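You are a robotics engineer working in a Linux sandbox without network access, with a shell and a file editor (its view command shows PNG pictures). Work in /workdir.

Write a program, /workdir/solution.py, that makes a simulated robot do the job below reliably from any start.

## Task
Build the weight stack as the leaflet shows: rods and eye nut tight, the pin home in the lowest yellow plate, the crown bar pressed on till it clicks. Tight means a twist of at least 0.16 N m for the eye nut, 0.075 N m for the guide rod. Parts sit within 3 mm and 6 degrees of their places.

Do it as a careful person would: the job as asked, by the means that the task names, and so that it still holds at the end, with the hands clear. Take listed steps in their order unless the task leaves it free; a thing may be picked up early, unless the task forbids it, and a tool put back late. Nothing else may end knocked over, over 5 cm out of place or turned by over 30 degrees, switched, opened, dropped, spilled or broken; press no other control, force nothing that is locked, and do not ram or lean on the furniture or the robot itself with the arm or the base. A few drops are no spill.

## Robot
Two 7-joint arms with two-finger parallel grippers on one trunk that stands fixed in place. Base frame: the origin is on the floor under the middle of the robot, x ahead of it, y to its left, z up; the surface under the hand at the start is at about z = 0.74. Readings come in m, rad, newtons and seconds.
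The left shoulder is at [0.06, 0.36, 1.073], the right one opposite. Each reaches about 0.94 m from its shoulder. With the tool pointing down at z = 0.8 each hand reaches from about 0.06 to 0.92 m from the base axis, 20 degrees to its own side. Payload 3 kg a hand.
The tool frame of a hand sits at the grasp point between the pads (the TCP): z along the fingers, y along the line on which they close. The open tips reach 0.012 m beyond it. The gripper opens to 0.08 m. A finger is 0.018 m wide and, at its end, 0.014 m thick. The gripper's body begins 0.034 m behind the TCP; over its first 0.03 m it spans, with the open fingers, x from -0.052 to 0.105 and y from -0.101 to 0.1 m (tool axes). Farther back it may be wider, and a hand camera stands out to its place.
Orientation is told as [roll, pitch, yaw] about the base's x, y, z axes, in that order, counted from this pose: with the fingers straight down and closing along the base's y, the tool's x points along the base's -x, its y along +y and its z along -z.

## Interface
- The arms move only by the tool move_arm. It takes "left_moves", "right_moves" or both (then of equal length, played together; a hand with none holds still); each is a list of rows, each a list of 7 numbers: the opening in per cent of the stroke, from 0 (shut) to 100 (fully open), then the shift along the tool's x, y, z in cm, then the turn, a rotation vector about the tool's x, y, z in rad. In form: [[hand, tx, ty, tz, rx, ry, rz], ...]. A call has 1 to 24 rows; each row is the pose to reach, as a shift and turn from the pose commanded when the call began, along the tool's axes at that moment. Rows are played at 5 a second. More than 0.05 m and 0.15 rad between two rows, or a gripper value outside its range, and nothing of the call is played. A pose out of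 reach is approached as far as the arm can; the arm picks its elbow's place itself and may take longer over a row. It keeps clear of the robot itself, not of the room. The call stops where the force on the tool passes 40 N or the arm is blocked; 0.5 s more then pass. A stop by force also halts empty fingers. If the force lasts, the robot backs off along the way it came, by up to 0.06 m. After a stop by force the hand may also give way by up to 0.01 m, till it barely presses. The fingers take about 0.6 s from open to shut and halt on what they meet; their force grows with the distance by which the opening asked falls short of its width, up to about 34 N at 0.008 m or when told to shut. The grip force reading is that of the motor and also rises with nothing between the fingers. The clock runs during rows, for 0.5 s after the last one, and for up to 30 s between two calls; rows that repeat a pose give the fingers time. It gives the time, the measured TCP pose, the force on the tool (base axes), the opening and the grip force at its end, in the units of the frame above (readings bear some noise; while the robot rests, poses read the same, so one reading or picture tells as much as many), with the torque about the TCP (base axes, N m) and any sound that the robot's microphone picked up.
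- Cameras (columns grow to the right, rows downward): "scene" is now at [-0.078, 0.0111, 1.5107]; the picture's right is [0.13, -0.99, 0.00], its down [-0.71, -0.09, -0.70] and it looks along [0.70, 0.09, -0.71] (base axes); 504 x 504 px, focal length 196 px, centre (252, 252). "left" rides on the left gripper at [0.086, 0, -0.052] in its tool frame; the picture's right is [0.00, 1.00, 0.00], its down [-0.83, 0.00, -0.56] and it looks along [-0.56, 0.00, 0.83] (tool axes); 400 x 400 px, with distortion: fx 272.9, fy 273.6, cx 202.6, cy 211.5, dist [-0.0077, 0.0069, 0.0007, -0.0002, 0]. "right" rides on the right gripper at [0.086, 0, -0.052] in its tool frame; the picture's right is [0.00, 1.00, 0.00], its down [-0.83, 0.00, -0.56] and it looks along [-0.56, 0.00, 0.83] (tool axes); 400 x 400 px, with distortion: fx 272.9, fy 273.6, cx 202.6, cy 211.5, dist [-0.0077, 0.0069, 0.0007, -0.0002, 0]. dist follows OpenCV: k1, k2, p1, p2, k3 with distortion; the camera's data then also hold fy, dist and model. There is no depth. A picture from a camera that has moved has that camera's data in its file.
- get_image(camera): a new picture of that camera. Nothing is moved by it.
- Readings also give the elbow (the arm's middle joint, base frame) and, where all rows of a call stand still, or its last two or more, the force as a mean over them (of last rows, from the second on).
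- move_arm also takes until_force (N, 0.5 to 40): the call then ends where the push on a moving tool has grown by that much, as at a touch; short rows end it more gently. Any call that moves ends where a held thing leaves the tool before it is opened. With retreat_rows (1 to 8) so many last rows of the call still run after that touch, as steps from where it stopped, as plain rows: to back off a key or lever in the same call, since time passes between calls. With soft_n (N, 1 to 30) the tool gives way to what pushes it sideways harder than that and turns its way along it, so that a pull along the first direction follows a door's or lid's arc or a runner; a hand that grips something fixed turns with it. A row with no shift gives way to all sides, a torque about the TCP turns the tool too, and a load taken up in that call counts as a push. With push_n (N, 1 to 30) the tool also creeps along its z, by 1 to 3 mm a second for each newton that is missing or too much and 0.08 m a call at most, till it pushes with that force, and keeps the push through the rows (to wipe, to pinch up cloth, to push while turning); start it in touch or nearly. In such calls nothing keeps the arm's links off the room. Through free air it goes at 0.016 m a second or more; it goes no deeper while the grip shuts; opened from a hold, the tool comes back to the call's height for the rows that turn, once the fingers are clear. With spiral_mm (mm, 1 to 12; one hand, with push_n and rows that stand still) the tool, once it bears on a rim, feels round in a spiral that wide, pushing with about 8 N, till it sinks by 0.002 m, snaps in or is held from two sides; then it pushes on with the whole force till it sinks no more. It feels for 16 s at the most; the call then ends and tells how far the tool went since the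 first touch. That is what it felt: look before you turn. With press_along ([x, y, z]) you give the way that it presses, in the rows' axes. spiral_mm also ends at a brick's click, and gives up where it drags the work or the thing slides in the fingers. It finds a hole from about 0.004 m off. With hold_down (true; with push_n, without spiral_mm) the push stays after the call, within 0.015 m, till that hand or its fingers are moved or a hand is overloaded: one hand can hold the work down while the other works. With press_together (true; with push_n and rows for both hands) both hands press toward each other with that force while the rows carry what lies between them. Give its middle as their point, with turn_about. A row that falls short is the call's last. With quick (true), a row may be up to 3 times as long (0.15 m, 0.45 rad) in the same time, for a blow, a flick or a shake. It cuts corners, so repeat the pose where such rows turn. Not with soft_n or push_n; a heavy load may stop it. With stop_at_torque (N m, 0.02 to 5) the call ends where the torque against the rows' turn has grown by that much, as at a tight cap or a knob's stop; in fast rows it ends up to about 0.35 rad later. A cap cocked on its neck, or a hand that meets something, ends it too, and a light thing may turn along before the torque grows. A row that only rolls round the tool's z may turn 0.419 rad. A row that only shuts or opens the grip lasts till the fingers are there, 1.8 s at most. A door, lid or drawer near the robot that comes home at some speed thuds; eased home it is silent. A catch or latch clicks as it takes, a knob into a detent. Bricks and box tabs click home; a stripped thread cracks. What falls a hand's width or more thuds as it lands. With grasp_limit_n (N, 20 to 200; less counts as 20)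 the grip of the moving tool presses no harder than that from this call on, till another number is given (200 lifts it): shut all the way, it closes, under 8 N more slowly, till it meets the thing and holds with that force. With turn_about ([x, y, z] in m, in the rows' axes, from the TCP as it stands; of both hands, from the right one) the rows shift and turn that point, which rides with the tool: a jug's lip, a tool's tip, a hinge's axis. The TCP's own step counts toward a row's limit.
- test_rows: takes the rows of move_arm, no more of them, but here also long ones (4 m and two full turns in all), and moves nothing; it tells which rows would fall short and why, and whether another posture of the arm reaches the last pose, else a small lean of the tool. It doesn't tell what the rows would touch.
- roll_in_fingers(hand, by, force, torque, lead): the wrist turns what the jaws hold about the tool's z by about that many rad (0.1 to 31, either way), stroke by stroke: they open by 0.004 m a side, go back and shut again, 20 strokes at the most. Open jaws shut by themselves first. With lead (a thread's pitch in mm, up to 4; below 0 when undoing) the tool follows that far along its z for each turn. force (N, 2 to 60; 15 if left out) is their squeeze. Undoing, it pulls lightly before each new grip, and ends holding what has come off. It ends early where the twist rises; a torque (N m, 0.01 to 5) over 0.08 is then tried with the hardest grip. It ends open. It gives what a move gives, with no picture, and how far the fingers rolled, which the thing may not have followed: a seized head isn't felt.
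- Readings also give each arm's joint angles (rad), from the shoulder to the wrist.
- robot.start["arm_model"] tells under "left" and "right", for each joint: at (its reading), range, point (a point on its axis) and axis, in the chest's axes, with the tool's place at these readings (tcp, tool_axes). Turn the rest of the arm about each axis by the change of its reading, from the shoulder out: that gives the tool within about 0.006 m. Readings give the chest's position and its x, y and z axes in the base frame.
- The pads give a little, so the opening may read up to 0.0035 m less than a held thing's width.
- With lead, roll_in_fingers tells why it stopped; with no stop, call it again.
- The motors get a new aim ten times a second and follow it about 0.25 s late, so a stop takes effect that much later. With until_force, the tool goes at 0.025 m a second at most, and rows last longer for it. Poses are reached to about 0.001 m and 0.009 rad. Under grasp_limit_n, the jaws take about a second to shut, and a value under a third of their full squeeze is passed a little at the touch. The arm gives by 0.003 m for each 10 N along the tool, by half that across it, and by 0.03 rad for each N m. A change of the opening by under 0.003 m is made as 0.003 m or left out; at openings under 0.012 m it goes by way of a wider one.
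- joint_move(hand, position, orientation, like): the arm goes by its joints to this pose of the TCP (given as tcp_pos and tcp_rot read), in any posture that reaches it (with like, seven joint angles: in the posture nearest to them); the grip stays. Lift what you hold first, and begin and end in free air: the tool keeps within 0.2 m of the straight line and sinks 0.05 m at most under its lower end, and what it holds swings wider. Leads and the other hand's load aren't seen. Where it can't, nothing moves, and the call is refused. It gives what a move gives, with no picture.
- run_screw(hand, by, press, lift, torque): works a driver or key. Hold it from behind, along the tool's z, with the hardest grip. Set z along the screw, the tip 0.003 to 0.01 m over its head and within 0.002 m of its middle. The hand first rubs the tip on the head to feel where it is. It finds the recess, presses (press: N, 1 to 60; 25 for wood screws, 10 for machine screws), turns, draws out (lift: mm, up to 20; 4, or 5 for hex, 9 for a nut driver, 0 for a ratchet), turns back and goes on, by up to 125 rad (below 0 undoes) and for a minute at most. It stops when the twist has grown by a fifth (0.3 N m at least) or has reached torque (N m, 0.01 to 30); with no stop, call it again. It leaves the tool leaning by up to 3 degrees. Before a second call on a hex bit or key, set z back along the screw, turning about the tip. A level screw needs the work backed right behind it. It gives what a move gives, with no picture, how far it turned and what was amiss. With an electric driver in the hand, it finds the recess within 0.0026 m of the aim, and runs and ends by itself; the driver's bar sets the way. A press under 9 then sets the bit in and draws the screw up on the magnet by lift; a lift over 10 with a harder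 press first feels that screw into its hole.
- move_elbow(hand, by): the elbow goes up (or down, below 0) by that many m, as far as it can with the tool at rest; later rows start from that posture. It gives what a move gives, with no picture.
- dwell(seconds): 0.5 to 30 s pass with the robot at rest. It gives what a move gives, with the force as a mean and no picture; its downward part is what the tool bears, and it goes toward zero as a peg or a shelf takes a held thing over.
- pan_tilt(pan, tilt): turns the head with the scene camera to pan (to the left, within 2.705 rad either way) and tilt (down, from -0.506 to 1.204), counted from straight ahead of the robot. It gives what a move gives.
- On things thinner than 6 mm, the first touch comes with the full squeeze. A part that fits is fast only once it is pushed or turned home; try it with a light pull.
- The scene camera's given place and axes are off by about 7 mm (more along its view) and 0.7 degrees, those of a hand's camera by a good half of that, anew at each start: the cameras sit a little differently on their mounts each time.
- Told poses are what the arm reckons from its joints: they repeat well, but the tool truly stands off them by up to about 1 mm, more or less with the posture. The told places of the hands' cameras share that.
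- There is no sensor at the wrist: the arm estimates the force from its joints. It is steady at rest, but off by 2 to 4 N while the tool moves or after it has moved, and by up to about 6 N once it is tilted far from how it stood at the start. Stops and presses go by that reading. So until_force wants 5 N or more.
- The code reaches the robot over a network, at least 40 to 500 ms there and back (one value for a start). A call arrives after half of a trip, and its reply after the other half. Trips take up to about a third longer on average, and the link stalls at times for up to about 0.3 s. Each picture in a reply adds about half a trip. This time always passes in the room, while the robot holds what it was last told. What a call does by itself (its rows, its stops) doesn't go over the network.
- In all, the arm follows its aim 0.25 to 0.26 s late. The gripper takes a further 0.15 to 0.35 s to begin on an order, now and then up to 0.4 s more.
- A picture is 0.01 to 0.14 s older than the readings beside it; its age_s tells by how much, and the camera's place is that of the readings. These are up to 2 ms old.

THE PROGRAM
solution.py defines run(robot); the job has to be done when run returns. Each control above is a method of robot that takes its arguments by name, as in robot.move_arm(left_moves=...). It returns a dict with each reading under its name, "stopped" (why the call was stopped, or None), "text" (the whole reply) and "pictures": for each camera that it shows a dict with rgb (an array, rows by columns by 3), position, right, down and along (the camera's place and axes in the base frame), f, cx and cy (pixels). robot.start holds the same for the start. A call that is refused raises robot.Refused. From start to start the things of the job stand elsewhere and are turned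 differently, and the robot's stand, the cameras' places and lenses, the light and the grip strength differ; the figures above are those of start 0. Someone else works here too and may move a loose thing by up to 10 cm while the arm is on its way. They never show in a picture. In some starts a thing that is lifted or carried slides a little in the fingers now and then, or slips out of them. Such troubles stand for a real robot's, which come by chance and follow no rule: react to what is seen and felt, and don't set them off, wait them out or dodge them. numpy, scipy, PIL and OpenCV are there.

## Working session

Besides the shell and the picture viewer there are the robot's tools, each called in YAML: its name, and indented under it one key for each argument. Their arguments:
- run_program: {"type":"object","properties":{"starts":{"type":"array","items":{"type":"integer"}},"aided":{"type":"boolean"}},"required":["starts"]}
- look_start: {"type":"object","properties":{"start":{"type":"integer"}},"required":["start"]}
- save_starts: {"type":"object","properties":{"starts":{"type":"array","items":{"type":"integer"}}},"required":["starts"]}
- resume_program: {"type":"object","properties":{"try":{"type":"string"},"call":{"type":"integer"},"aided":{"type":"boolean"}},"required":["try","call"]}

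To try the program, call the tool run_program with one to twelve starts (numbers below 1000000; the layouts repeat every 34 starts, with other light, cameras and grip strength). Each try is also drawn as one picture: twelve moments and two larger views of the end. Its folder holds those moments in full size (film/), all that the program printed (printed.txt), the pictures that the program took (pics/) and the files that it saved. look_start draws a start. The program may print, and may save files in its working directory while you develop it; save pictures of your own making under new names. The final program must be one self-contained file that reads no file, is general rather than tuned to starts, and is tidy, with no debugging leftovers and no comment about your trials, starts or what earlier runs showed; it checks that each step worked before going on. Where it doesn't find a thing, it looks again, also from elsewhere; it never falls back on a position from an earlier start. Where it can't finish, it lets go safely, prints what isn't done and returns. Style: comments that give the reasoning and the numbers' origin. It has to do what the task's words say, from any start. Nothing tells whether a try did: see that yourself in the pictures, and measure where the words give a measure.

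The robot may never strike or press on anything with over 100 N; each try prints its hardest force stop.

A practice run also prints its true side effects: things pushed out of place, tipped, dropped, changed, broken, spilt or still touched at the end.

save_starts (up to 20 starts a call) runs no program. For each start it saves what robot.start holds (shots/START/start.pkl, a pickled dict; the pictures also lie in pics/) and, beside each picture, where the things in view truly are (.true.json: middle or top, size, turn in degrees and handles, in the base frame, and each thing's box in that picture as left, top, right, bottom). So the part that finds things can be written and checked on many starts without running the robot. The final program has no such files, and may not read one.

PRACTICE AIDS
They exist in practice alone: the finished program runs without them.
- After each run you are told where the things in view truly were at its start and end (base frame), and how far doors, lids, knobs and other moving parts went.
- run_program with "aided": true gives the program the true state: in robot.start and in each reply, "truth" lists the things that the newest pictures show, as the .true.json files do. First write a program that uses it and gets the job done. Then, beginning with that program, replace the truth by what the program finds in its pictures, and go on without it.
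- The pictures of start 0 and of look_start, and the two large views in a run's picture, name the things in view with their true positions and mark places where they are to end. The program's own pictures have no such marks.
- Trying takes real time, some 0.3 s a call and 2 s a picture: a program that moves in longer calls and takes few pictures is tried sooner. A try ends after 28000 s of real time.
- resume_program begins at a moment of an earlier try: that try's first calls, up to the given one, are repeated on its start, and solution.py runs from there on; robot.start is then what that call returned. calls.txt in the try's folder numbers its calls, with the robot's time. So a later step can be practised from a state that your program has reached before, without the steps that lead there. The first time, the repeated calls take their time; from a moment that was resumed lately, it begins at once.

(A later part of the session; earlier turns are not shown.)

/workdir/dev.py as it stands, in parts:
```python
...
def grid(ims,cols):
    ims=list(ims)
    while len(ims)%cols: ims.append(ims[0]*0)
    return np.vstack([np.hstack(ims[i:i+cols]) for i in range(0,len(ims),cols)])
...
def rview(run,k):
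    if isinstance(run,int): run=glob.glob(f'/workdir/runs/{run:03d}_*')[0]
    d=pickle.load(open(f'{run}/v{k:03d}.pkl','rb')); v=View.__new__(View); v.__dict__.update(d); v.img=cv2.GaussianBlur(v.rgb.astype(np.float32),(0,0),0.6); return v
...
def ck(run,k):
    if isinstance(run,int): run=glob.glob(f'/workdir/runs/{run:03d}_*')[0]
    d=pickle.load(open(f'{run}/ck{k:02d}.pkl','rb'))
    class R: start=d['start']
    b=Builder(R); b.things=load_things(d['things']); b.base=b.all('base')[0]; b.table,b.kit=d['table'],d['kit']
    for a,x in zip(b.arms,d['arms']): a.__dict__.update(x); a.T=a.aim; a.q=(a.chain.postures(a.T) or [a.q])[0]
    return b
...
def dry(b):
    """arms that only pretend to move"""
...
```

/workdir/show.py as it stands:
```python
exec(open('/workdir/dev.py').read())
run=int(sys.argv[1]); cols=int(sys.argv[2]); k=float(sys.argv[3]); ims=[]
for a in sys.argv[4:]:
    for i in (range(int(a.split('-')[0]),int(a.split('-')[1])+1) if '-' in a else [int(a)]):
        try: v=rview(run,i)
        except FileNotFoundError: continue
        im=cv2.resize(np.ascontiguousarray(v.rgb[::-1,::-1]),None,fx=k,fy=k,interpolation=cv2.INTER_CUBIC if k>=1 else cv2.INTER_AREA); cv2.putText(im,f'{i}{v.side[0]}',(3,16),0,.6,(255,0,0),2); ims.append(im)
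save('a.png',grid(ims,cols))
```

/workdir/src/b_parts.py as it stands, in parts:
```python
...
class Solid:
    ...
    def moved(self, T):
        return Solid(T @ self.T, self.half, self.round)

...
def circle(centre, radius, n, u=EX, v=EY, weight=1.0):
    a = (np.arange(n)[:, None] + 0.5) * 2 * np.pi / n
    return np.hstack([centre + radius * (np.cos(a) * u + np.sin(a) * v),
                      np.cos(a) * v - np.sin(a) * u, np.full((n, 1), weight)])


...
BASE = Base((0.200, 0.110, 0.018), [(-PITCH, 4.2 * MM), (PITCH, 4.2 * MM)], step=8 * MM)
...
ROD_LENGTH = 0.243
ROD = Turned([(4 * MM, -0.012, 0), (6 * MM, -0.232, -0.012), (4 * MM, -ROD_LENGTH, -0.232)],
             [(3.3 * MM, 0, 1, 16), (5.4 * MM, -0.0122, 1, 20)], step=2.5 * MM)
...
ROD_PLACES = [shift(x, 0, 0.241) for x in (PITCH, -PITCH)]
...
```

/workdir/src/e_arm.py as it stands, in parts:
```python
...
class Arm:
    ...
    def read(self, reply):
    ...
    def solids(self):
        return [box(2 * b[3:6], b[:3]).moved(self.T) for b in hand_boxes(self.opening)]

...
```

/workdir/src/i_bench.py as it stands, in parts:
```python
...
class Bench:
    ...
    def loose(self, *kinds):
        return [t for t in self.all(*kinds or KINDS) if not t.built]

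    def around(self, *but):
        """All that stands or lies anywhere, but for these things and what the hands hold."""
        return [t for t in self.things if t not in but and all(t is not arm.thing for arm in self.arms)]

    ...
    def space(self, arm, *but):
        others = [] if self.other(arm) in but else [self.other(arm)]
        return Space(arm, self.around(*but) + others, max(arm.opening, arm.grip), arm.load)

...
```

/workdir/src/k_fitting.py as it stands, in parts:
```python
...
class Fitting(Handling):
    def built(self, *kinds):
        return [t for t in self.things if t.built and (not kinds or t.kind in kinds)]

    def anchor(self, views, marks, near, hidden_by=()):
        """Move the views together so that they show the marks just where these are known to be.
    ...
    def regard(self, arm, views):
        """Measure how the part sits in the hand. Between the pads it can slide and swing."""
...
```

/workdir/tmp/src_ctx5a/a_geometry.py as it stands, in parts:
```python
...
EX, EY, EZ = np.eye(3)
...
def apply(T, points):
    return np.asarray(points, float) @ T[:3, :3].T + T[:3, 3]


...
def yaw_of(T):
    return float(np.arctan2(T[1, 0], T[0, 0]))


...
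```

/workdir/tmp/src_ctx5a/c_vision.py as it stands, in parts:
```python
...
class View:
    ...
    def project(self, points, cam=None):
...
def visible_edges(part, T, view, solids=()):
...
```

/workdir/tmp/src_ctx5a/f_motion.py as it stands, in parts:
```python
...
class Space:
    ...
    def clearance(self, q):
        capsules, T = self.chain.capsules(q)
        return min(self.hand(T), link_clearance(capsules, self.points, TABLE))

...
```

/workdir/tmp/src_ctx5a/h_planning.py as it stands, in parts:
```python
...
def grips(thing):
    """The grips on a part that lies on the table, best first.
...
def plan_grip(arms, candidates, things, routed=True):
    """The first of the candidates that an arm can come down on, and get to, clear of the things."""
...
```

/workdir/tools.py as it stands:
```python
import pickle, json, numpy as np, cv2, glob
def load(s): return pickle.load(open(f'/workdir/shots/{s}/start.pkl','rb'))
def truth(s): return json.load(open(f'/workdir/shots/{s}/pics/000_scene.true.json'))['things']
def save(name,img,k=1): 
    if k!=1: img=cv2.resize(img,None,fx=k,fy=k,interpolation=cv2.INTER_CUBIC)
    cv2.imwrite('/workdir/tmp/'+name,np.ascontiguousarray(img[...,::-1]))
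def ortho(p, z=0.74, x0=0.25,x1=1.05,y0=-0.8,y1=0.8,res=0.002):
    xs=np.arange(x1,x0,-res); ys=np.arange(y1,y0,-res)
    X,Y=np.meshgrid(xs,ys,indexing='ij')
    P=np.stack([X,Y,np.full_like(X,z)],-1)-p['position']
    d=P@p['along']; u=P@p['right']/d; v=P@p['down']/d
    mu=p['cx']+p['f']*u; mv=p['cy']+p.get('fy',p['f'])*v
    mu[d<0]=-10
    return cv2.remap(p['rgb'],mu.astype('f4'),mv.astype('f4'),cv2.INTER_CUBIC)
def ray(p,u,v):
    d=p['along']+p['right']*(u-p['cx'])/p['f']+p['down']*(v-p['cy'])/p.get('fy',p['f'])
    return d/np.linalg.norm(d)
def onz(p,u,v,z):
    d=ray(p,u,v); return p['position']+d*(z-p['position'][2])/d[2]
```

```bash
cd /workdir && cat >> dev.py <<'E'
def R(n,s): return glob.glob(f'/workdir/runs/{n:03d}_start{s}')[0]
E
sed -i 's/^run=int(sys.argv\[1\]);/run=R(*map(int,sys.argv[1].split("_"))) if "_" in sys.argv[1] else int(sys.argv[1]);/' show.py
cat > tmp/q3.py <<'E'
exec(open('/workdir/dev.py').read())
ims=[]
for s,c,k,n in((4,3,45,1),(6,3,45,1),(22,2,34,0),(0,3,42,1)):
    b=ck(R(35,s),c); own,oth=rview(R(35,s),k),rview(R(35,s),k+1)
    arm=b.left if own.side=='left' else b.right
    arm.T=own.T; arm.opening=own.opening; arm.held=own.held; arm.thing=b.loose('rod')[0]
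    goal=b.base.T@ROD_PLACES[n]; foot=apply(goal,-(ROD_LENGTH-0.011)*EZ); marks=[b.base]+b.built('rod')
    load=[x.moved(arm.T) for x in arm.load]
    b.anchor([own],marks,foot,load); b.anchor([oth],marks,foot,load+arm.solids()); b.regard(arm,[oth,own])
    P=arm.T@arm.held; print('tip-foot',(apply(P,-ROD_LENGTH*EZ)-foot)*1000)
    for v in(own,oth):
        im=cv2.resize(v.rgb,None,fx=6,fy=6,interpolation=cv2.INTER_CUBIC)
        for part,T in((ROD,P),(BASE,b.base.T)):
            e=visible_edges(part,T,v,()); 
            for u in (v.project(apply(T,e[:,:3]))+.5)*6-.5: cv2.circle(im,(int(u[0]),int(u[1])),1,(255,0,255),-1)
        cc=(v.project(foot+.01*EZ)*6).astype(int); im=np.pad(im,((200,200),(200,200),(0,0)))[cc[1]:cc[1]+400,cc[0]:cc[0]+400]
        ims.append(np.ascontiguousarray(im[::-1,::-1]))
save('a.png',grid(ims,4))
E
python3 tmp/q3.py
```

```text
anchor 0.7589743589743589 195 [-0.169  -0.1108  0.3436] [0.0007 0.0006 0.0006] [0.0874 0.0992 0.2878]
anchor 0.7608695652173914 230 [ 0.4306  0.3343 -0.3461] [0.0015 0.0011 0.0007] [0.0908 0.0864 0.1061]
regard rod 0.8442622950819673 122 [-0.6081 -0.4445  0.2427] [-0.0011 -0.0034  0.    ] [0.1547 0.0575 0.1382] [0.0008 0.0014 0.01  ]
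tip-foot [1.5742 1.0045 6.3975]
anchor 0.7346938775510204 196 [-0.2906  0.5279  0.6307] [ 0.0005 -0.0003 -0.0039] [0.0835 0.1016 0.2952]
anchor 0.7272727272727273 220 [-0.0883 -0.1403 -0.19  ] [-0.0001  0.0012  0.0026] [0.0969 0.1116 0.1552]
regard rod 0.7421875 128 [2.0333 0.4427 0.4147] [ 0.005   0.0046 -0.    ] [0.1812 0.0537 0.1774] [0.0007 0.0015 0.01  ]
tip-foot [-2.2386  0.0658  5.6174]
anchor 1.0 112 [-0.0792 -0.0135  0.108 ] [-0.0004 -0.0011  0.0005] [0.0931 0.1153 0.2808]
anchor 0.9078014184397163 141 [-0.0901  0.5989 -0.0151] [ 0.0017 -0.0003 -0.0014] [0.1221 0.343  0.3067]
regard rod 0.7857142857142857 126 [ 3.9253  0.1895 -2.5738] [ 0.0016 -0.0275  0.    ] [0.2131 0.0525 0.1824] [0.0006 0.0016 0.01  ]
tip-foot [0.7551 0.6106 8.5577]
anchor 0.8115183246073299 191 [-0.3715  0.0113  0.7262] [-0.001   0.0007 -0.0011] [0.0723 0.0932 0.2578]
anchor 0.8056872037914692 211 [-0.013  -0.1418  0.2772] [ 0.0012  0.0023 -0.0003] [0.0963 0.1384 0.2058]
regard rod 0.7416666666666667 120 [-1.2812 -1.2636  5.9938] [-0.0109 -0.0029 -0.    ] [0.1816 0.0868 0.1825] [0.001  0.0015 0.01  ]
tip-foot [ 1.7451  0.6071 -0.4643]
```

View /workdir/tmp/a.png

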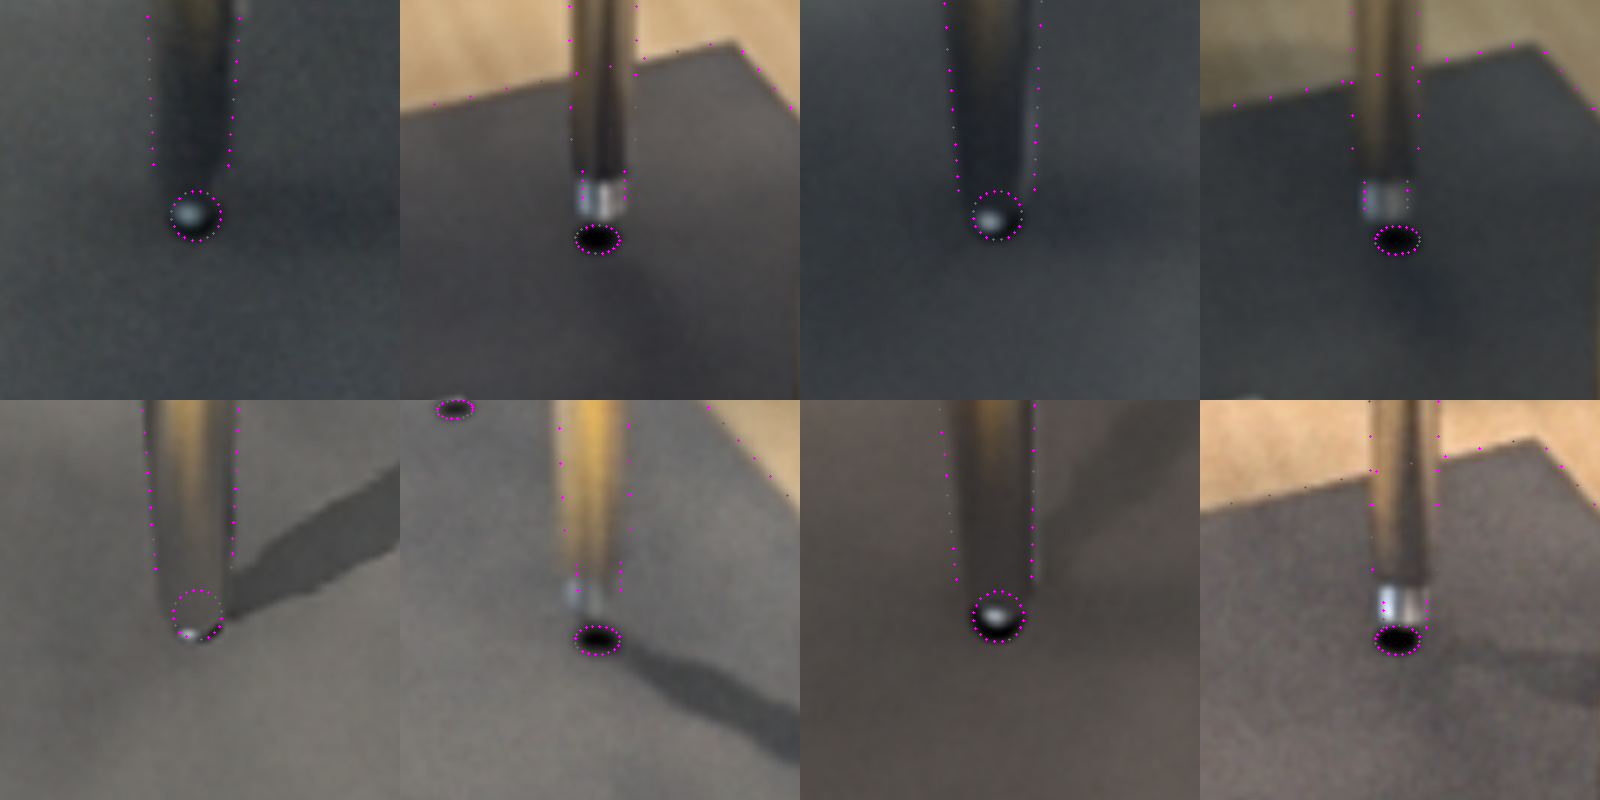

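```bash
cd /workdir && cat > lg.sh <<'E'
#!/bin/bash
# lg.sh run start pattern before after
grep -v -e '^  ' -e '^Traceback' runs/$(printf %03d $1)_start$2/log.txt | sed -e "s/; the commanded pose is now the measured one//; s/ (the readings are from after the stop)//" | grep -m${6:-1} -B$4 -A$5 -e "$3" | cut -c1-200
E
chmod +x lg.sh; echo == 6; ./lg.sh 35 6 'passed its limit' 8 3; echo == 10; ./lg.sh 35 10 'no clear way' 8 2; echo == 13;  ./lg.sh 35 13 'no clear way' 8 2; ./lg.sh 35 13 'TROUBLE yellow' 8 2; echo == 8;  ./lg.sh 35 8 'no way to bring' 8 14
```

```text
== 6
[468 1281s v81] helper grip 0.036 29.5 [-1.4 -3.9 -0.9]
[472 1291s v81] lowered 0.001242 [-0.8 -1.8 -1.6]
[475 1294s v82] anchor 0.9626 107 [ 0.249 -0.748  0.333] [-0.0009  0.001   0.0029] [0.0523 0.1382 0.2444]
[475 1294s v82] locate yellow 1 64 [ 0.576  0.621 -0.052] [0.0011 0.0071 0.0009] [0.2685 0.0592 0.2824] 1
[477 1296s v82] === checkpoint 12 call 477 cpu 26 q3 -0.283 -0.105
[477 1296s v82] --- step 10 yellow
[479 1301s v82]    !! move_elbow left hand out of reach, approached as far as the arm can: row 1
[479 1301s v82] elbow left 0.09194 -0.188 [ 0.0005 -0.0003 -0.0005]
[480 1306s v82]    !! move_arm stops so far: 1, the hardest at 56 N | stopped in row 19 (right hand): the force on the tool passed its limit at 56 N
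[480 1306s v82] TROUBLE yellow right arm: stopped in row 19 (right hand): the force on the tool passed its limit at 56 N
[483 1309s v82]    !! move_arm stops so far: 2, the hardest at 56 N | stopped in row 3 (right hand): the force on the tool passed its limit at 52 N
[483 1309s v82] TROUBLE yellow right arm: stopped in row 3 (right hand): the force on the tool passed its limit at 52 N
== 10
[406 1014s v74] anchor 0.907 129 [-0.195 -0.517 -0.174] [-0.      0.0001 -0.0094] [0.0764 0.0614 0.1917]
[406 1014s v74] regard yellow 0.9915 118 [-0.622  0.037 -0.519] [-0.0003 -0.0054 -0.0113] [0.0453 0.0412 0.0514] [0.0053 0.001  0.0006]
[413 1030s v74] helper grip 0.036 37.5 [-6.3  0.  -3.6]
[417 1041s v74] lowered 0.002273 [-4.4 -0.7 -1.8]
[420 1044s v75] anchor 0.972 107 [-1.404 -0.594 -0.159] [ 0.0008 -0.0008 -0.0068] [0.0541 0.1288 0.225 ]
[420 1044s v75] locate yellow 1 64 [-0.455  0.322 -0.313] [-0.001   0.0028  0.003 ] [0.2665 0.057  0.2497] 1
[422 1046s v75] === checkpoint 11 call 422 cpu 25 q3 -0.052 -0.016
[422 1046s v75] --- step 9 yellow
[424 1053s v75] TROUBLE yellow no clear way for the right arm
[426 1055s v75] TROUBLE yellow no clear way for the right arm
[428 1057s v75] TROUBLE yellow no clear way for the right arm
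== 13
[117 232s v39] elbow right -0.08182 -0.154 [ 0.0004 -0.0001  0.0001]
[123 244s v42] confirm crown 0.873 [ 0.24  -0.787  0.   ]
[126 248s v42] drag crown left [0.845 0.098 0.746] [0.815 0.098 0.746] 0 [ 0.28  -0.093 -0.955]
[128 252s v42]    !! move_arm stopped in row 5 (left hand): touch
[137 270s v45] confirm crown 0.9058 [ 0.57  -0.656  0.   ]
[145 288s v45]    !! move_arm stopped in row 10 (left hand): touch
[145 288s v45] put aside crown [0.688 0.326 0.746] 8.155e-17 0.000409
[150 313s v46] confirm red 0.1387 [-3.6 -1.   0. ]
[158 331s v50] TROUBLE no clear way for the right arm
[165 347s v52] TROUBLE no clear way for the right arm
[172 362s v54] TROUBLE no clear way for the right arm
[482 1288s v100] anchor 0.8714 70 [-0.0579 -0.1774 -0.0522] [-0.0017 -0.0006 -0.0031] [0.167 0.077 0.513]
[482 1288s v100] regard yellow 0.9649 114 [-0.856 -0.244 -0.546] [ 0.0009 -0.0047 -0.0098] [0.0347 0.0401 0.043 ] [0.0051 0.0009 0.0006]
[492 1310s v100] helper grip 0.036 28.6 [ 7.5 -2.6 -1.5]
[496 1320s v100] lowered 0.002519 [ 4.2  0.  -0.1]
[499 1324s v101] anchor 0.9732 112 [ 0.36  -0.252  0.895] [ 0.0012  0.0065 -0.0053] [0.0532 0.1338 0.2287]
[499 1324s v101] locate yellow 1 64 [-0.063 -0.239 -0.404] [-0.0004  0.0017  0.0081] [0.2735 0.059  0.2766] 1
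[501 1326s v101] === checkpoint 11 call 501 cpu 81 q3 -0.058 -0.173
[501 1326s v101] --- step 9 yellow
[508 1347s v103] TROUBLE yellow no clear way for the right arm
[515 1362s v105] TROUBLE yellow no clear way for the right arm
[522 1377s v107] TROUBLE yellow no clear way for the right arm
== 8
[263 777s v55]    !! move_arm heard: thud
[266 783s v56] anchor 0.9118 136 [-0.708  0.059  0.095] [-0.0017  0.0014 -0.0002] [0.1323 0.0508 0.1059]
[266 783s v56] locate buffer 1 40 [-0.086 -0.151  0.343] [ 0.0064 -0.0021  0.    ] [0.073 0.327 0.225] 1
[268 785s v56] === checkpoint 6 call 268 cpu 21 q3 -0.265 -0.356
[268 785s v56] --- step 4 red
[270 793s v56]    !! move_elbow right hand out of reach, approached as far as the arm can: row 1
[270 793s v56] elbow right -0.1855 -0.216 [-0.0008  0.0002  0.0001]
[272 796s v57] confirm red 0.9124 [-0.48 -0.35  0.  ]
[277 805s v57] TROUBLE red no way to bring the red over the rods
[281 812s v57] put aside red [0.49  0.2   0.746] 1.571 0.0002008
[285 816s v58] confirm red 0.9416 [-0.927 -0.037  0.   ]
[291 825s v58] TROUBLE red no way to bring the red over the rods
[295 832s v58] put aside red [0.49  0.2   0.746] 1.571 -4.675e-07
[299 836s v59] confirm red 0.9562 [-1.085 -0.561  0.   ]
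[306 847s v59] TROUBLE red no way to bring the red over the rods
[310 854s v59] put aside red [0.49  0.2   0.746] 1.571 -2.819e-07
[314 858s v60] confirm red 0.9489 [-1.273  0.102  0.   ]
[319 867s v60] TROUBLE red no way to bring the red over the rods
[323 873s v60] put aside red [0.49  0.2   0.746] 1.571 -9.895e-05
[327 877s v61] confirm red 0.927 [-0.464 -0.088  0.   ]
[330 883s v61]    !! move_arm stops so far: 1, the hardest at 40 N | stopped in row 1 (left hand): the force on the tool passed its limit at 40 N
[330 883s v61] TROUBLE red left arm: stopped in row 1 (left hand): the force on the tool passed its limit at 40 N
[336 890s v62] confirm red 0.9708 [-0.791 -0.018  0.   ]
```

```bash
cd /workdir && sed -n 1,84p src/d_kinematics.py; sed -n 60,300p src/g_finding.py
```

```text
# ----------------------------------------------------------------------------------------------
# A model of each arm, to foresee reach, joint limits and where the links will be
# ----------------------------------------------------------------------------------------------
def cross(a, b):
    return np.array([a[1] * b[2] - a[2] * b[1], a[2] * b[0] - a[0] * b[2], a[0] * b[1] - a[1] * b[0]])


class Chain:
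    def __init__(self, start, side):
        model = start["arm_model"][side]
        chest = pose(start["chest position"], np.array(start["chest axes"]).T)
        self.q0 = np.array(model["at"])
        self.low, self.high = np.array(model["range"]).T
        self.points = apply(chest, model["point"])
        self.axes = unit(np.array(model["axis"]) @ chest[:3, :3].T)
        axes = Rotation.from_matrix(np.array(model["tool_axes"]).T).as_matrix()
        self.tool = chest @ pose(model["tcp"], axes)
        self.sign = 1 if side == "left" else -1

    def forward(self, q):
        """The tool's pose, and a point on each joint's axis with that axis."""
        R, t = np.eye(3), np.zeros(3)
        points, axes = np.empty((7, 3)), np.empty((7, 3))
        for i in range(7):
            points[i], axes[i] = R @ self.points[i] + t, R @ self.axes[i]
            R = R @ rot(self.axes[i] * (q[i] - self.q0[i]))
            t = points[i] - R @ self.points[i]
        return pose(t, R) @ self.tool, points, axes

    def inverse(self, T, seed, rounds=25):
        """The joint angles near `seed` that reach T, elbow up as the robot keeps it, or None."""
        q = np.array(seed, float)
        low, high = self.low + JOINT_MARGIN, self.high - JOINT_MARGIN
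        low[3] = STRETCHED
        for _ in range(rounds):
            now, points, axes = self.forward(q)
            error = np.concatenate([T[:3, 3] - now[:3, 3], 0.3 * rotvec(T[:3, :3] @ now[:3, :3].T)])
            lever = now[:3, 3] - points
            J = np.vstack([np.cross(axes, lever).T, 0.3 * axes.T])
            # A seventh, weak equation keeps the elbow in the upright plane through shoulder and wrist.
            aside = unit(cross(EZ, points[4] - points[1]))
            swing = np.zeros(7)
            swing[:3] = np.cross(axes[:3], points[3] - points[:3]) @ aside
            J = np.vstack([J, 0.03 * swing])
            off = (points[3] - points[1]) @ aside
            if norm(error) < 0.5 * MM and abs(off) < 0.02:
                break
            step = np.linalg.solve(J.T @ J + 2e-5 * np.eye(7), J.T @ np.append(error, -0.03 * off))
            q = np.clip(q + step * min(1, 0.5 / max(np.abs(step).max(), 1e-9)), low, high)
        return q if norm(error) < 1.0 * MM else None

    def stretch(self, T):
        """How far out the wrist is at T, as a share of the most that the arm can do."""
        return norm(T[:3, 3] - 0.207 * T[:3, 2] - self.points[1]) / 0.805

    def seeds(self, T, twists):
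        """Rough postures for T, one for each twist of the forearm."""
        to = T[:3, 3] - 0.207 * T[:3, 2] - self.points[1]
        for twist in twists:
            far = np.hypot(to[0], to[1])
            q = np.array([-self.sign * np.arctan2(to[1], to[0]), 2.4 * (far - 0.48), 0,
                          np.clip(2.3 - 2.8 * (far - 0.48), 1.0, 2.8), twist, 0.9, 0])
            now, _, axes = self.forward(q)
            x = T[:3, 0] - now[:3, 2] * (now[:3, 2] @ T[:3, 0])
            roll = np.arctan2(cross(now[:3, 0], x) @ axes[6], now[:3, 0] @ x)
            middle = (self.low[6] + self.high[6]) / 2
            q[6] = np.clip(middle + wrap(roll - middle), self.low[6] + 0.2, self.high[6] - 0.2)
            yield q

    def postures(self, T, twists=(0,)):
        found = [self.inverse(T, seed) for seed in self.seeds(T, twists)]
        return [q for q in found if q is not None]

    def capsules(self, q):
        """The links as rows (end, end, radius, wanted clearance), and the tool's pose."""
        T, points, axes = self.forward(q)
        shoulder, elbow, wrist = points[1], points[3], points[4]
        back = axes[4] * np.sign(axes[4] @ (elbow - wrist))
        inner = -self.sign * axes[5]  # the forearm's side plate stands out toward the other arm
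        p, z = T[:3, 3], T[:3, 2]
        rows = [(shoulder, elbow, 0.075, 0.03),
                (elbow, wrist + 0.25 * back, 0.07, 0.03),
                (wrist + 0.30 * back, wrist + 0.13 * back, 0.06, 0.02),
                (wrist + 0.2 * back + 0.035 * inner, wrist + 0.08 * inner, 0.052, 0.018),
            cv2.fillConvexPoly(mask, cv2.convexHull(view.project(corners).astype(np.int32)), 0)
    return mask


class Map:
    """The colour classes on the level z, averaged over the views that see each cell."""

    def __init__(self, views, z, area=AREA, solids=()):
        self.corner = np.array(area[::2])
        xs, ys = np.arange(area[0], area[1], CELL), np.arange(area[2], area[3], CELL)
        self.points = np.stack(np.meshgrid(xs, ys, [z], indexing="ij"), -1)[:, :, 0]
        total = np.zeros((len(xs), len(ys), 8), np.float32)
        weights = np.zeros((len(xs), len(ys)), np.float32)
        for view in views:
            sight = self.points - view.eye
            near = sight @ view.cam[:3, 2] > 0.68 * np.linalg.norm(sight, axis=-1)
            if not near.any():
                continue
            uv = view.project(self.points[near])
            # Steep views count most: they show the least of a thing's sides and shadow.
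            weight = view.inside(uv) * view.sample(uv, clear_sight(view, solids)) * unit(sight[near])[:, 2] ** 4
            total[near] += view.sample(uv, classes(view)) * weight[:, None]
            weights[near] += weight
        self.seen = weights > 0.02
        self.share = total / np.maximum(weights, 0.02)[..., None]

    def covered(self, things, margin):
        """The cells within margin of the things' outlines."""
        mask = np.zeros(self.seen.shape, np.uint8)
        for solid in (s for thing in things for s in thing.solids()):
            corners = self.cell(apply(solid.T, CORNERS * (solid.half + margin)))
            cv2.fillConvexPoly(mask, cv2.convexHull(corners[:, ::-1].astype(np.int32)), 1)
        return mask > 0

    def cell(self, points):
        return np.round((np.asarray(points)[..., :2] - self.corner) / CELL).astype(int)

    def bars(self, layer, size, count, least):
        """Poses where a rectangle of that size is full of the layer and its surround is not."""
        n = int(np.hypot(*size[:2]) / 2 / CELL) + 5
        grid = np.stack(np.meshgrid(*[np.arange(-n, n + 1) * CELL] * 2, indexing="ij"), -1)
        yaws, scores = np.arange(36) * np.pi / 36, []
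        for yaw in yaws:
            out = (np.abs(grid @ rot(yaw * EZ)[:2, :2]) - np.array(size[:2]) / 2).max(-1)
            inner, outer = rise(out, CELL / 2, -CELL / 2), rise(np.abs(out - 0.008), 0.006, 0.003)
            scores.append(cv2.filter2D(layer, -1, inner / inner.sum() - 0.7 * outer / outer.sum()))
        best, found = np.max(scores, axis=0), []
        while len(found) < count and best.max() > least:
            i, j = np.unravel_index(best.argmax(), best.shape)
            found.append(flat(*self.points[i, j], yaws[np.argmax([s[i, j] for s in scores])]))
            taken = np.abs(apply(inv(found[-1]), self.points))[..., :2] < np.array(size[:2]) * (0.75, 0.8)
            best[taken.all(-1)] = 0
        return found

    def spots(self, layer, radius, count, least, surround=0.7):
        """Places where a disc of that radius is full of the layer and its surround is not."""
        n = int(radius / CELL) + 5
        out = np.hypot(*np.meshgrid(*[np.arange(-n, n + 1) * CELL] * 2)) - radius
        inner, outer = rise(out, CELL / 2, -CELL / 2), rise(np.abs(out - 0.009), 0.005, 0.003)
        score, found = cv2.filter2D(layer, -1, inner / inner.sum() - surround * outer / outer.sum()), []
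        while len(found) < count and score.max() > least:
            found.append(self.points[np.unravel_index(score.argmax(), score.shape)])
            score[np.linalg.norm(self.points - found[-1], axis=-1) < 1.8 * radius] = 0
        return found


def best_views(views, p, count=3, solids=()):
    """The nearest views that show the place p."""
    around = p + 0.02 * np.array([[0, 0, 0], EX, -EX, EY, -EY])
    return sorted((v for v in views if v.sees(around, solids).sum() >= 3), key=lambda v: norm(v.eye - p))[:count]


def solids_of(things):
    return [s for thing in things for s in thing.solids()]


def find_base(views):
    """The large grey plate with a yellow stripe along one side; the stripe tells its front."""
    chart = Map(views, TABLE + BASE.size[2])
    yellow = cv2.dilate(chart.share[..., YELLOW], np.ones((7, 7)))
    stripe = line((-0.09, -0.052, 0), (0.09, -0.052, 0), 20)[:, :3]

    def striped(T):
        i, j = np.clip(chart.cell(apply(T, stripe)), 0, np.array(yellow.shape) - 1).T
        return np.median(yellow[i, j])

    poses = [T @ shift(z=-BASE.size[2] / 2) @ turn(z=a)
             for T in chart.bars(chart.share[..., GREY], BASE.size, 4, 0.3) for a in (0, np.pi)]
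    return max((T for T in poses if striped(T) > 0.08), key=striped, default=None)


def find_fixture(views, part, height, size):
    """A tall thing on the table, by the grey face of that size at that height."""
    chart, best = Map(views, TABLE + height), Fit(None)
    for T in chart.bars(chart.share[..., GREY], size, 25, 0.15):
        near = best_views(views, T[:3, 3], 4)
        if near:
            T = search(part, shift(z=-height) @ T, near[0],
                       {0: span(0.009, 0.0015), 1: span(0.012, 0.0015), 5: span(0.09, 0.045)})[0]
            best = max(best, fit(part, T, near, ON_TABLE), key=lambda f: f.share)
        if best.share > 0.6:
            break
    return best.T if best.share > 0.45 else None


ON_TABLE = np.array([0.005, 0.005, 0, 0, 0, 0.1])  # what is unknown of a thing that lies flat


class Kind:
    """A kind of loose part: its model, colour class, resting height, and how it is gripped."""

    def __init__(self, name, part, colour, count, height, width, squeeze=0.0):
        self.name, self.part, self.colour, self.count = name, part, colour, count
        self.height, self.width, self.squeeze = height, width, squeeze
        self.unknown = ON_TABLE * (1, 1, 1, 1, 1, part is not BUFFER)


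# A buffer is rubber: jaws set 3.5 mm under its width hold it with 5 N and leave its hole round.
KINDS = {k.name: k for k in (
    Kind("red", PLATE, RED, 4, 0.006, 0.036), Kind("yellow", PLATE, YELLOW, 3, 0.006, 0.036),
    Kind("green", PLATE, GREEN, 3, 0.006, 0.036), Kind("crown", CROWN, PALE, 1, 0.006, 0.032),
    Kind("buffer", BUFFER, DARK, 4, 0.007, 0.030, 0.0265), Kind("pin", PIN, BLUE, 1, 0.0105, 0.021),
    Kind("nut", NUT, OTHER, 1, 0.0115, 0.020))}


def guesses(chart, kind, free):
    """For each blob of the kind's colour and size on the free cells, the poses that it may have."""
    layer, z = chart.share[..., kind.colour] * free, TABLE + kind.height
    if isinstance(kind.part, Bar):
        layer = layer + 0.3 * ~chart.seen * cv2.dilate(layer, np.ones((21, 21)))
        return [[flat(*T[:2, 3], z, yaw_of(T))] for T in chart.bars(layer, kind.part.size, kind.count + 2, 0.2)]
    if kind.part is BUFFER:
        return [[flat(*p[:2], z)] for p in chart.spots(layer, 0.014, kind.count + 3, 0.25)]
    return [[flat(*p[:2], z, a) for a in np.arange(16) * np.pi / 8] for p in chart.spots(layer, 0.011, 3, 0.15)]


def nut_near(views, p, solids=()):
    """The nut's pose near p, and how well its outline there parts steel from wood.

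    Polished steel is full of false edges, so the outline is placed first and the edges only refine it.
    """
    balls = np.vstack([circle(RING_AT * EZ, 0.013, 24, EX, EZ)[:, :4] * (1, 1, 1, 0) + (0, 0, 0, 0.003)]
                      + [circle(z * EZ, 0.006, 8)[:, :4] * (1, 1, 1, 0) + (0, 0, 0, 0.004) for z in (-0.003, 0.003)])
    sheet = np.array(list(itertools.product(span(0.03, 0.002), repeat=2)))
    steps = np.array([(x, y, 0) for x in span(0.016, 0.002) for y in span(0.016, 0.002)])
    layers = [cv2.GaussianBlur((classes(v)[..., GREY] + classes(v)[..., PALE]) / 2, (0, 0), 1) for v in views]

    def outline_scores(T, steps):
        total = 0
        for view, layer in zip(views, layers):
            middle = apply(T, 0.016 * EZ)
            scale = view.f[0] / ((middle - view.eye) @ view.cam[:3, 2])
            uv = view.project(middle) + sheet * scale
            gap = np.linalg.norm(uv[:, None] - view.project(apply(T, balls[:, :3])), axis=-1) / scale
            gap = (gap - balls[:, 3]).min(1)
            moved = (view.project(middle + steps) - view.project(middle))[:, None]
            for cells, sign in ((gap < -0.5 * MM, 1), ((gap > 0.001) & (gap < 0.005), -1)):
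                total = total + sign * view.sample(uv[cells] + moved, layer).mean(1)
        return total / len(views)

    trials = []
    for rest, yaw in itertools.product(NUT_RESTS, np.arange(24) * np.pi / 12):
        T = flat(*p[:2], TABLE, yaw) @ rest
        T[:2, 3] -= 0.015 * T[:2, 2]
        scores = outline_scores(T, steps)
        trials.append((scores.max(), pose(steps[scores.argmax()]) @ T @ inv(rest), rest))
    results = []
    for _, T, rest in sorted(trials, key=lambda t: -t[0])[:6]:
        f = close_fit(Group((NUT, rest)), T, views, (0.003, 0.003, 0.0007, 0, 0, 0.15), 0.003, solids)
        results.append(Fit(f.T @ rest, (f.share + outline_scores(f.T @ rest, np.zeros((1, 3)))[0]) / 2))
    return max(results, key=lambda f: f.share)


def find_loose(views, kinds, known, area=AREA):
    """The parts of these kinds that lie on the table apart from the known things, best first."""
    tall = solids_of(t for t in known if t.top > TABLE + 0.03)
    chart = Map(views, TABLE + 0.011, area, tall)
    free = ~chart.covered(known, 0.004) & ~chart.covered([t for t in known if t.kind == "clutter"], 0.015)
    found = []
    for kind in kinds:
        fits = []
        if kind.part is NUT:
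            spots = chart.spots(chart.share[..., OTHER] * free, 0.015, 5, 0.1)
            fits = [nut_near(near, p, tall) for p in spots if (near := best_views(views, p, 3, tall))]
        for poses in [] if kind.part is NUT else guesses(chart, kind, free):
            near = best_views(views, poses[0][:3, 3], 3, tall)
            scale = max(1, 0.25 / norm(near[0].eye - poses[0][:3, 3])) if near else 1
            rough = [fit(kind.part, T, near[:2], kind.unknown, (5 * scale, 3 * scale, 2), tall) for T in poses]
            fits.append(fit(kind.part, max(rough, key=lambda f: f.share).T, near, kind.unknown, (3, 2, 1.5), tall))
        new = []
        for f in sorted(fits, key=lambda f: -f.share):
            # True parts show 0.6 to 1 of their edges, look-alikes under 0.5.
            if f.share > (0.35 if kind.part is NUT else 0.55) and all(norm(f.T[:3, 3] - t.p) > 0.02 for t in new):
                new.append(Thing(kind.name, kind.part, f.T))
        found += new[:kind.count]
        free &= ~chart.covered(new[:kind.count], 0.008)
    return found


class Clutter:
    """Things that are no part of the job, as upright blocks on their footprints."""

    def __init__(self, solids):
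        self.solids = solids


def find_clutter(views, known):
    """The table's outline, and what stands on it besides the known things.

    The racks of the kit next door are 0.11 m tall. The leaflets, large and pale, lean back by 31
    degrees from their front edge and reach 0.27 m.
    """
    chart = Map(views, TABLE + 0.004, solids=solids_of(t for t in known if t.top > TABLE + 0.03))

    def opened(mask, n):
        return cv2.morphologyEx(mask.astype(np.uint8), cv2.MORPH_OPEN, np.ones((n, n)))

    def blobs(mask):
        return [c[:, 0, ::-1] * CELL + chart.corner
                for c in cv2.findContours(mask, cv2.RETR_EXTERNAL, cv2.CHAIN_APPROX_SIMPLE)[0]]

    wood = opened(chart.seen & (chart.share[..., OTHER] < 0.3), 15)
    outline = max(blobs(wood), key=lambda c: cv2.contourArea(c.astype(np.float32)))
    low, high = outline.min(0), outline.max(0)
    on_table = ((chart.points[..., :2] > low + 0.02) & (chart.points[..., :2] < high - 0.02)).all(-1)
    taken = opened((chart.share[..., OTHER] > 0.55) & on_table & ~chart.covered(known, 0.012), 5)
    taken = opened(cv2.morphologyEx(taken, cv2.MORPH_CLOSE, np.ones((5, 5))), 15)
    things = []
    for blob in blobs(taken):
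        (x, y), (a, b), degrees = cv2.minAreaRect(blob.astype(np.float32))
        yaw = wrap(np.radians(degrees), np.pi / 2)
        a, b = (a, b) if abs(wrap(np.radians(degrees) - yaw, np.pi)) < 0.1 else (b, a)
        T = flat(x, y, TABLE, yaw)
        inside = (np.abs(apply(inv(T), chart.points)[..., :2]) < (a / 2, b / 2)).all(-1)
        if x + a / 2 > high[0] - 0.06 and a > 0.08:
            solids = [box((0.1, b + 0.004, 0.31), (0.05, 0, 0.155)).moved(shift(x=-a / 2 - 0.003) @ turn(y=0.5))]
        else:
            solids = [box((a + 0.006, b + 0.006, 0.115), (0, 0, 0.0575))]
        things.append(Thing("clutter", Clutter(solids), T))
    things.append(Thing("wall", Clutter([box((MM, 1.5, 0.4), (0, 0, 0.2))]), flat(high[0], 0, TABLE)))
    return (low[0], high[0], low[1], high[1]), things
```

```bash
cd /workdir && cat > tmp/q4.py <<'E'
exec(open('/workdir/dev.py').read())
def show(b):
    for t in b.things:
        if t.kind in('clutter',): print(t.kind,t.p,t.part.solids[0].half*2,round(yaw_of(t.T),2))
for s,c in((6,12),(10,11),(13,11)):
    b=dry(ck(R(35,s),c)); print('==',s,b.table); show(b)
    for a in b.arms: print(a.side,a.T[:3,3],a.T[:3,2],a.q,a.grip,'clear',b.space(a).clearance(a.q))
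    for t in b.loose('yellow'):
        g=plan_grip(b.arms,[g for g in grips(t) if g.fitting],b.around())
        print(t.p,yaw_of(t.T),g and (g.arm.side,g.opening,g.T[:3,:],g.above))
        if g is None: g=plan_grip(b.arms,grips(t),b.around()); print('  any',g and (g.arm.side,g.opening,g.T[:3,:],g.above))
E
python3 tmp/q4.py; python3 - <<'E'
exec(open('/workdir/dev.py').read())
import glob
f=sorted(glob.glob('/workdir/runs/035_start6/film/*'))[-1]
im=cv2.imread(f)[:,:,::-1]; print(im.shape)
fl=cv2.imread('/workdir/runs/035_start6/film.png')[:,:,::-1]
save('a.png',np.ascontiguousarray(cv2.resize(fl[600:],None,fx=1.2,fy=1.2)))
E
```

```text
== 6 (np.float64(0.285), np.float64(1.074), np.float64(0.07200000000000006), np.float64(0.687))
clutter [0.9525 0.207  0.74  ] [0.1   0.232 0.31 ] 0.0
left [0.6085 0.109  1.047 ] [-0.0011  0.0024 -1.    ] [ 0.4302  0.1867 -0.0003  1.8904 -0.0019  1.0666 -1.145 ] 0.05 clear 0.06408417028855745
right [ 0.6094 -0.018   0.8643] [ 0.0018  0.9664 -0.2571] [0.2302 0.6525 0.0897 1.9431 1.6668 1.1454 0.5585] 0.05 clear 0.01211681249665565
[ 0.6283 -0.292   0.746 ] 3.0581813192976 ('right', 0.048, array([[-0.9965,  0.0833,  0.    ,  0.6283],
       [ 0.0833,  0.9965,  0.    , -0.292 ],
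       [ 0.    ,  0.    , -1.    ,  0.7545]]), array([ 0.1183,  0.5345,  0.0001,  2.1229, -0.0001,  0.4842,  0.2026]))
== 10 (np.float64(0.237), np.float64(1.026), np.float64(-0.72), np.float64(0.639))
clutter [0.9105 0.0705 0.74  ] [0.1   0.421 0.31 ] 0.0
clutter [ 0.9015 -0.654   0.74  ] [0.1   0.094 0.31 ] 0.0
clutter [ 0.564 -0.666  0.74 ] [0.12  0.072 0.115] 0.0
clutter [ 0.585 -0.435  0.74 ] [0.18  0.084 0.115] 0.0
clutter [ 0.585 -0.555  0.74 ] [0.18  0.084 0.115] 0.0
left [0.5599 0.1873 0.8534] [-0.0028 -0.9664 -0.2571] [-0.0962  0.5408  0.0855  2.186   1.4207  1.3039  0.4334] 0.05 clear 0.069302914681861
right [0.5615 0.0587 1.0468] [ 0.0023 -0.0024 -1.    ] [ 0.6974  0.3388 -0.0012  1.6743 -0.0032  1.1281 -0.8666] 0.05 clear 0.06451188776436702
[ 0.5393 -0.3111  0.746 ] 0.0439469443834656 None
  any None
[0.4342 0.3155 0.746 ] 2.0329514660474954 ('right', 0.048, array([[ 0.4459, -0.8951,  0.    ,  0.4342],
       [-0.8951, -0.4459,  0.    ,  0.3155],
       [ 0.    ,  0.    , -1.    ,  0.7545]]), array([ 1.0648,  1.0916, -0.0001,  1.0659,  0.0002,  0.984 , -0.9681]))
== 13 (np.float64(0.33299999999999996), np.float64(1.11), np.float64(-0.72), np.float64(0.6360000000000001))
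clutter [ 1.0035 -0.654   0.74  ] [0.1   0.094 0.31 ] 0.0
clutter [0.993  0.0825 0.74  ] [0.1   0.433 0.31 ] 0.0
clutter [ 0.6645 -0.666   0.74  ] [0.123 0.072 0.115] 0.0
clutter [ 0.696  -0.4335  0.74  ] [0.198 0.087 0.115] 0.0
clutter [ 0.6975 -0.5595  0.74  ] [0.201 0.093 0.115] 0.0
left [0.6593 0.188  0.8522] [ 0.0031 -0.9664 -0.2571] [-0.0936  0.731   0.0893  1.8392  1.3737  1.3167  0.5956] 0.05 clear 0.06827712394266439
right [0.6604 0.0588 1.0466] [ 0.0041 -0.0047 -1.    ] [ 0.6114  0.6268 -0.0016  1.2244 -0.0054  1.2898 -0.957 ] 0.05 clear 0.06425600365541201
[0.9227 0.4175 0.746 ] 1.6388397679624198 None
  any None
[ 0.8793 -0.2292  0.746 ] 1.6609077397955363 None
  any None
(400, 640, 3)
```

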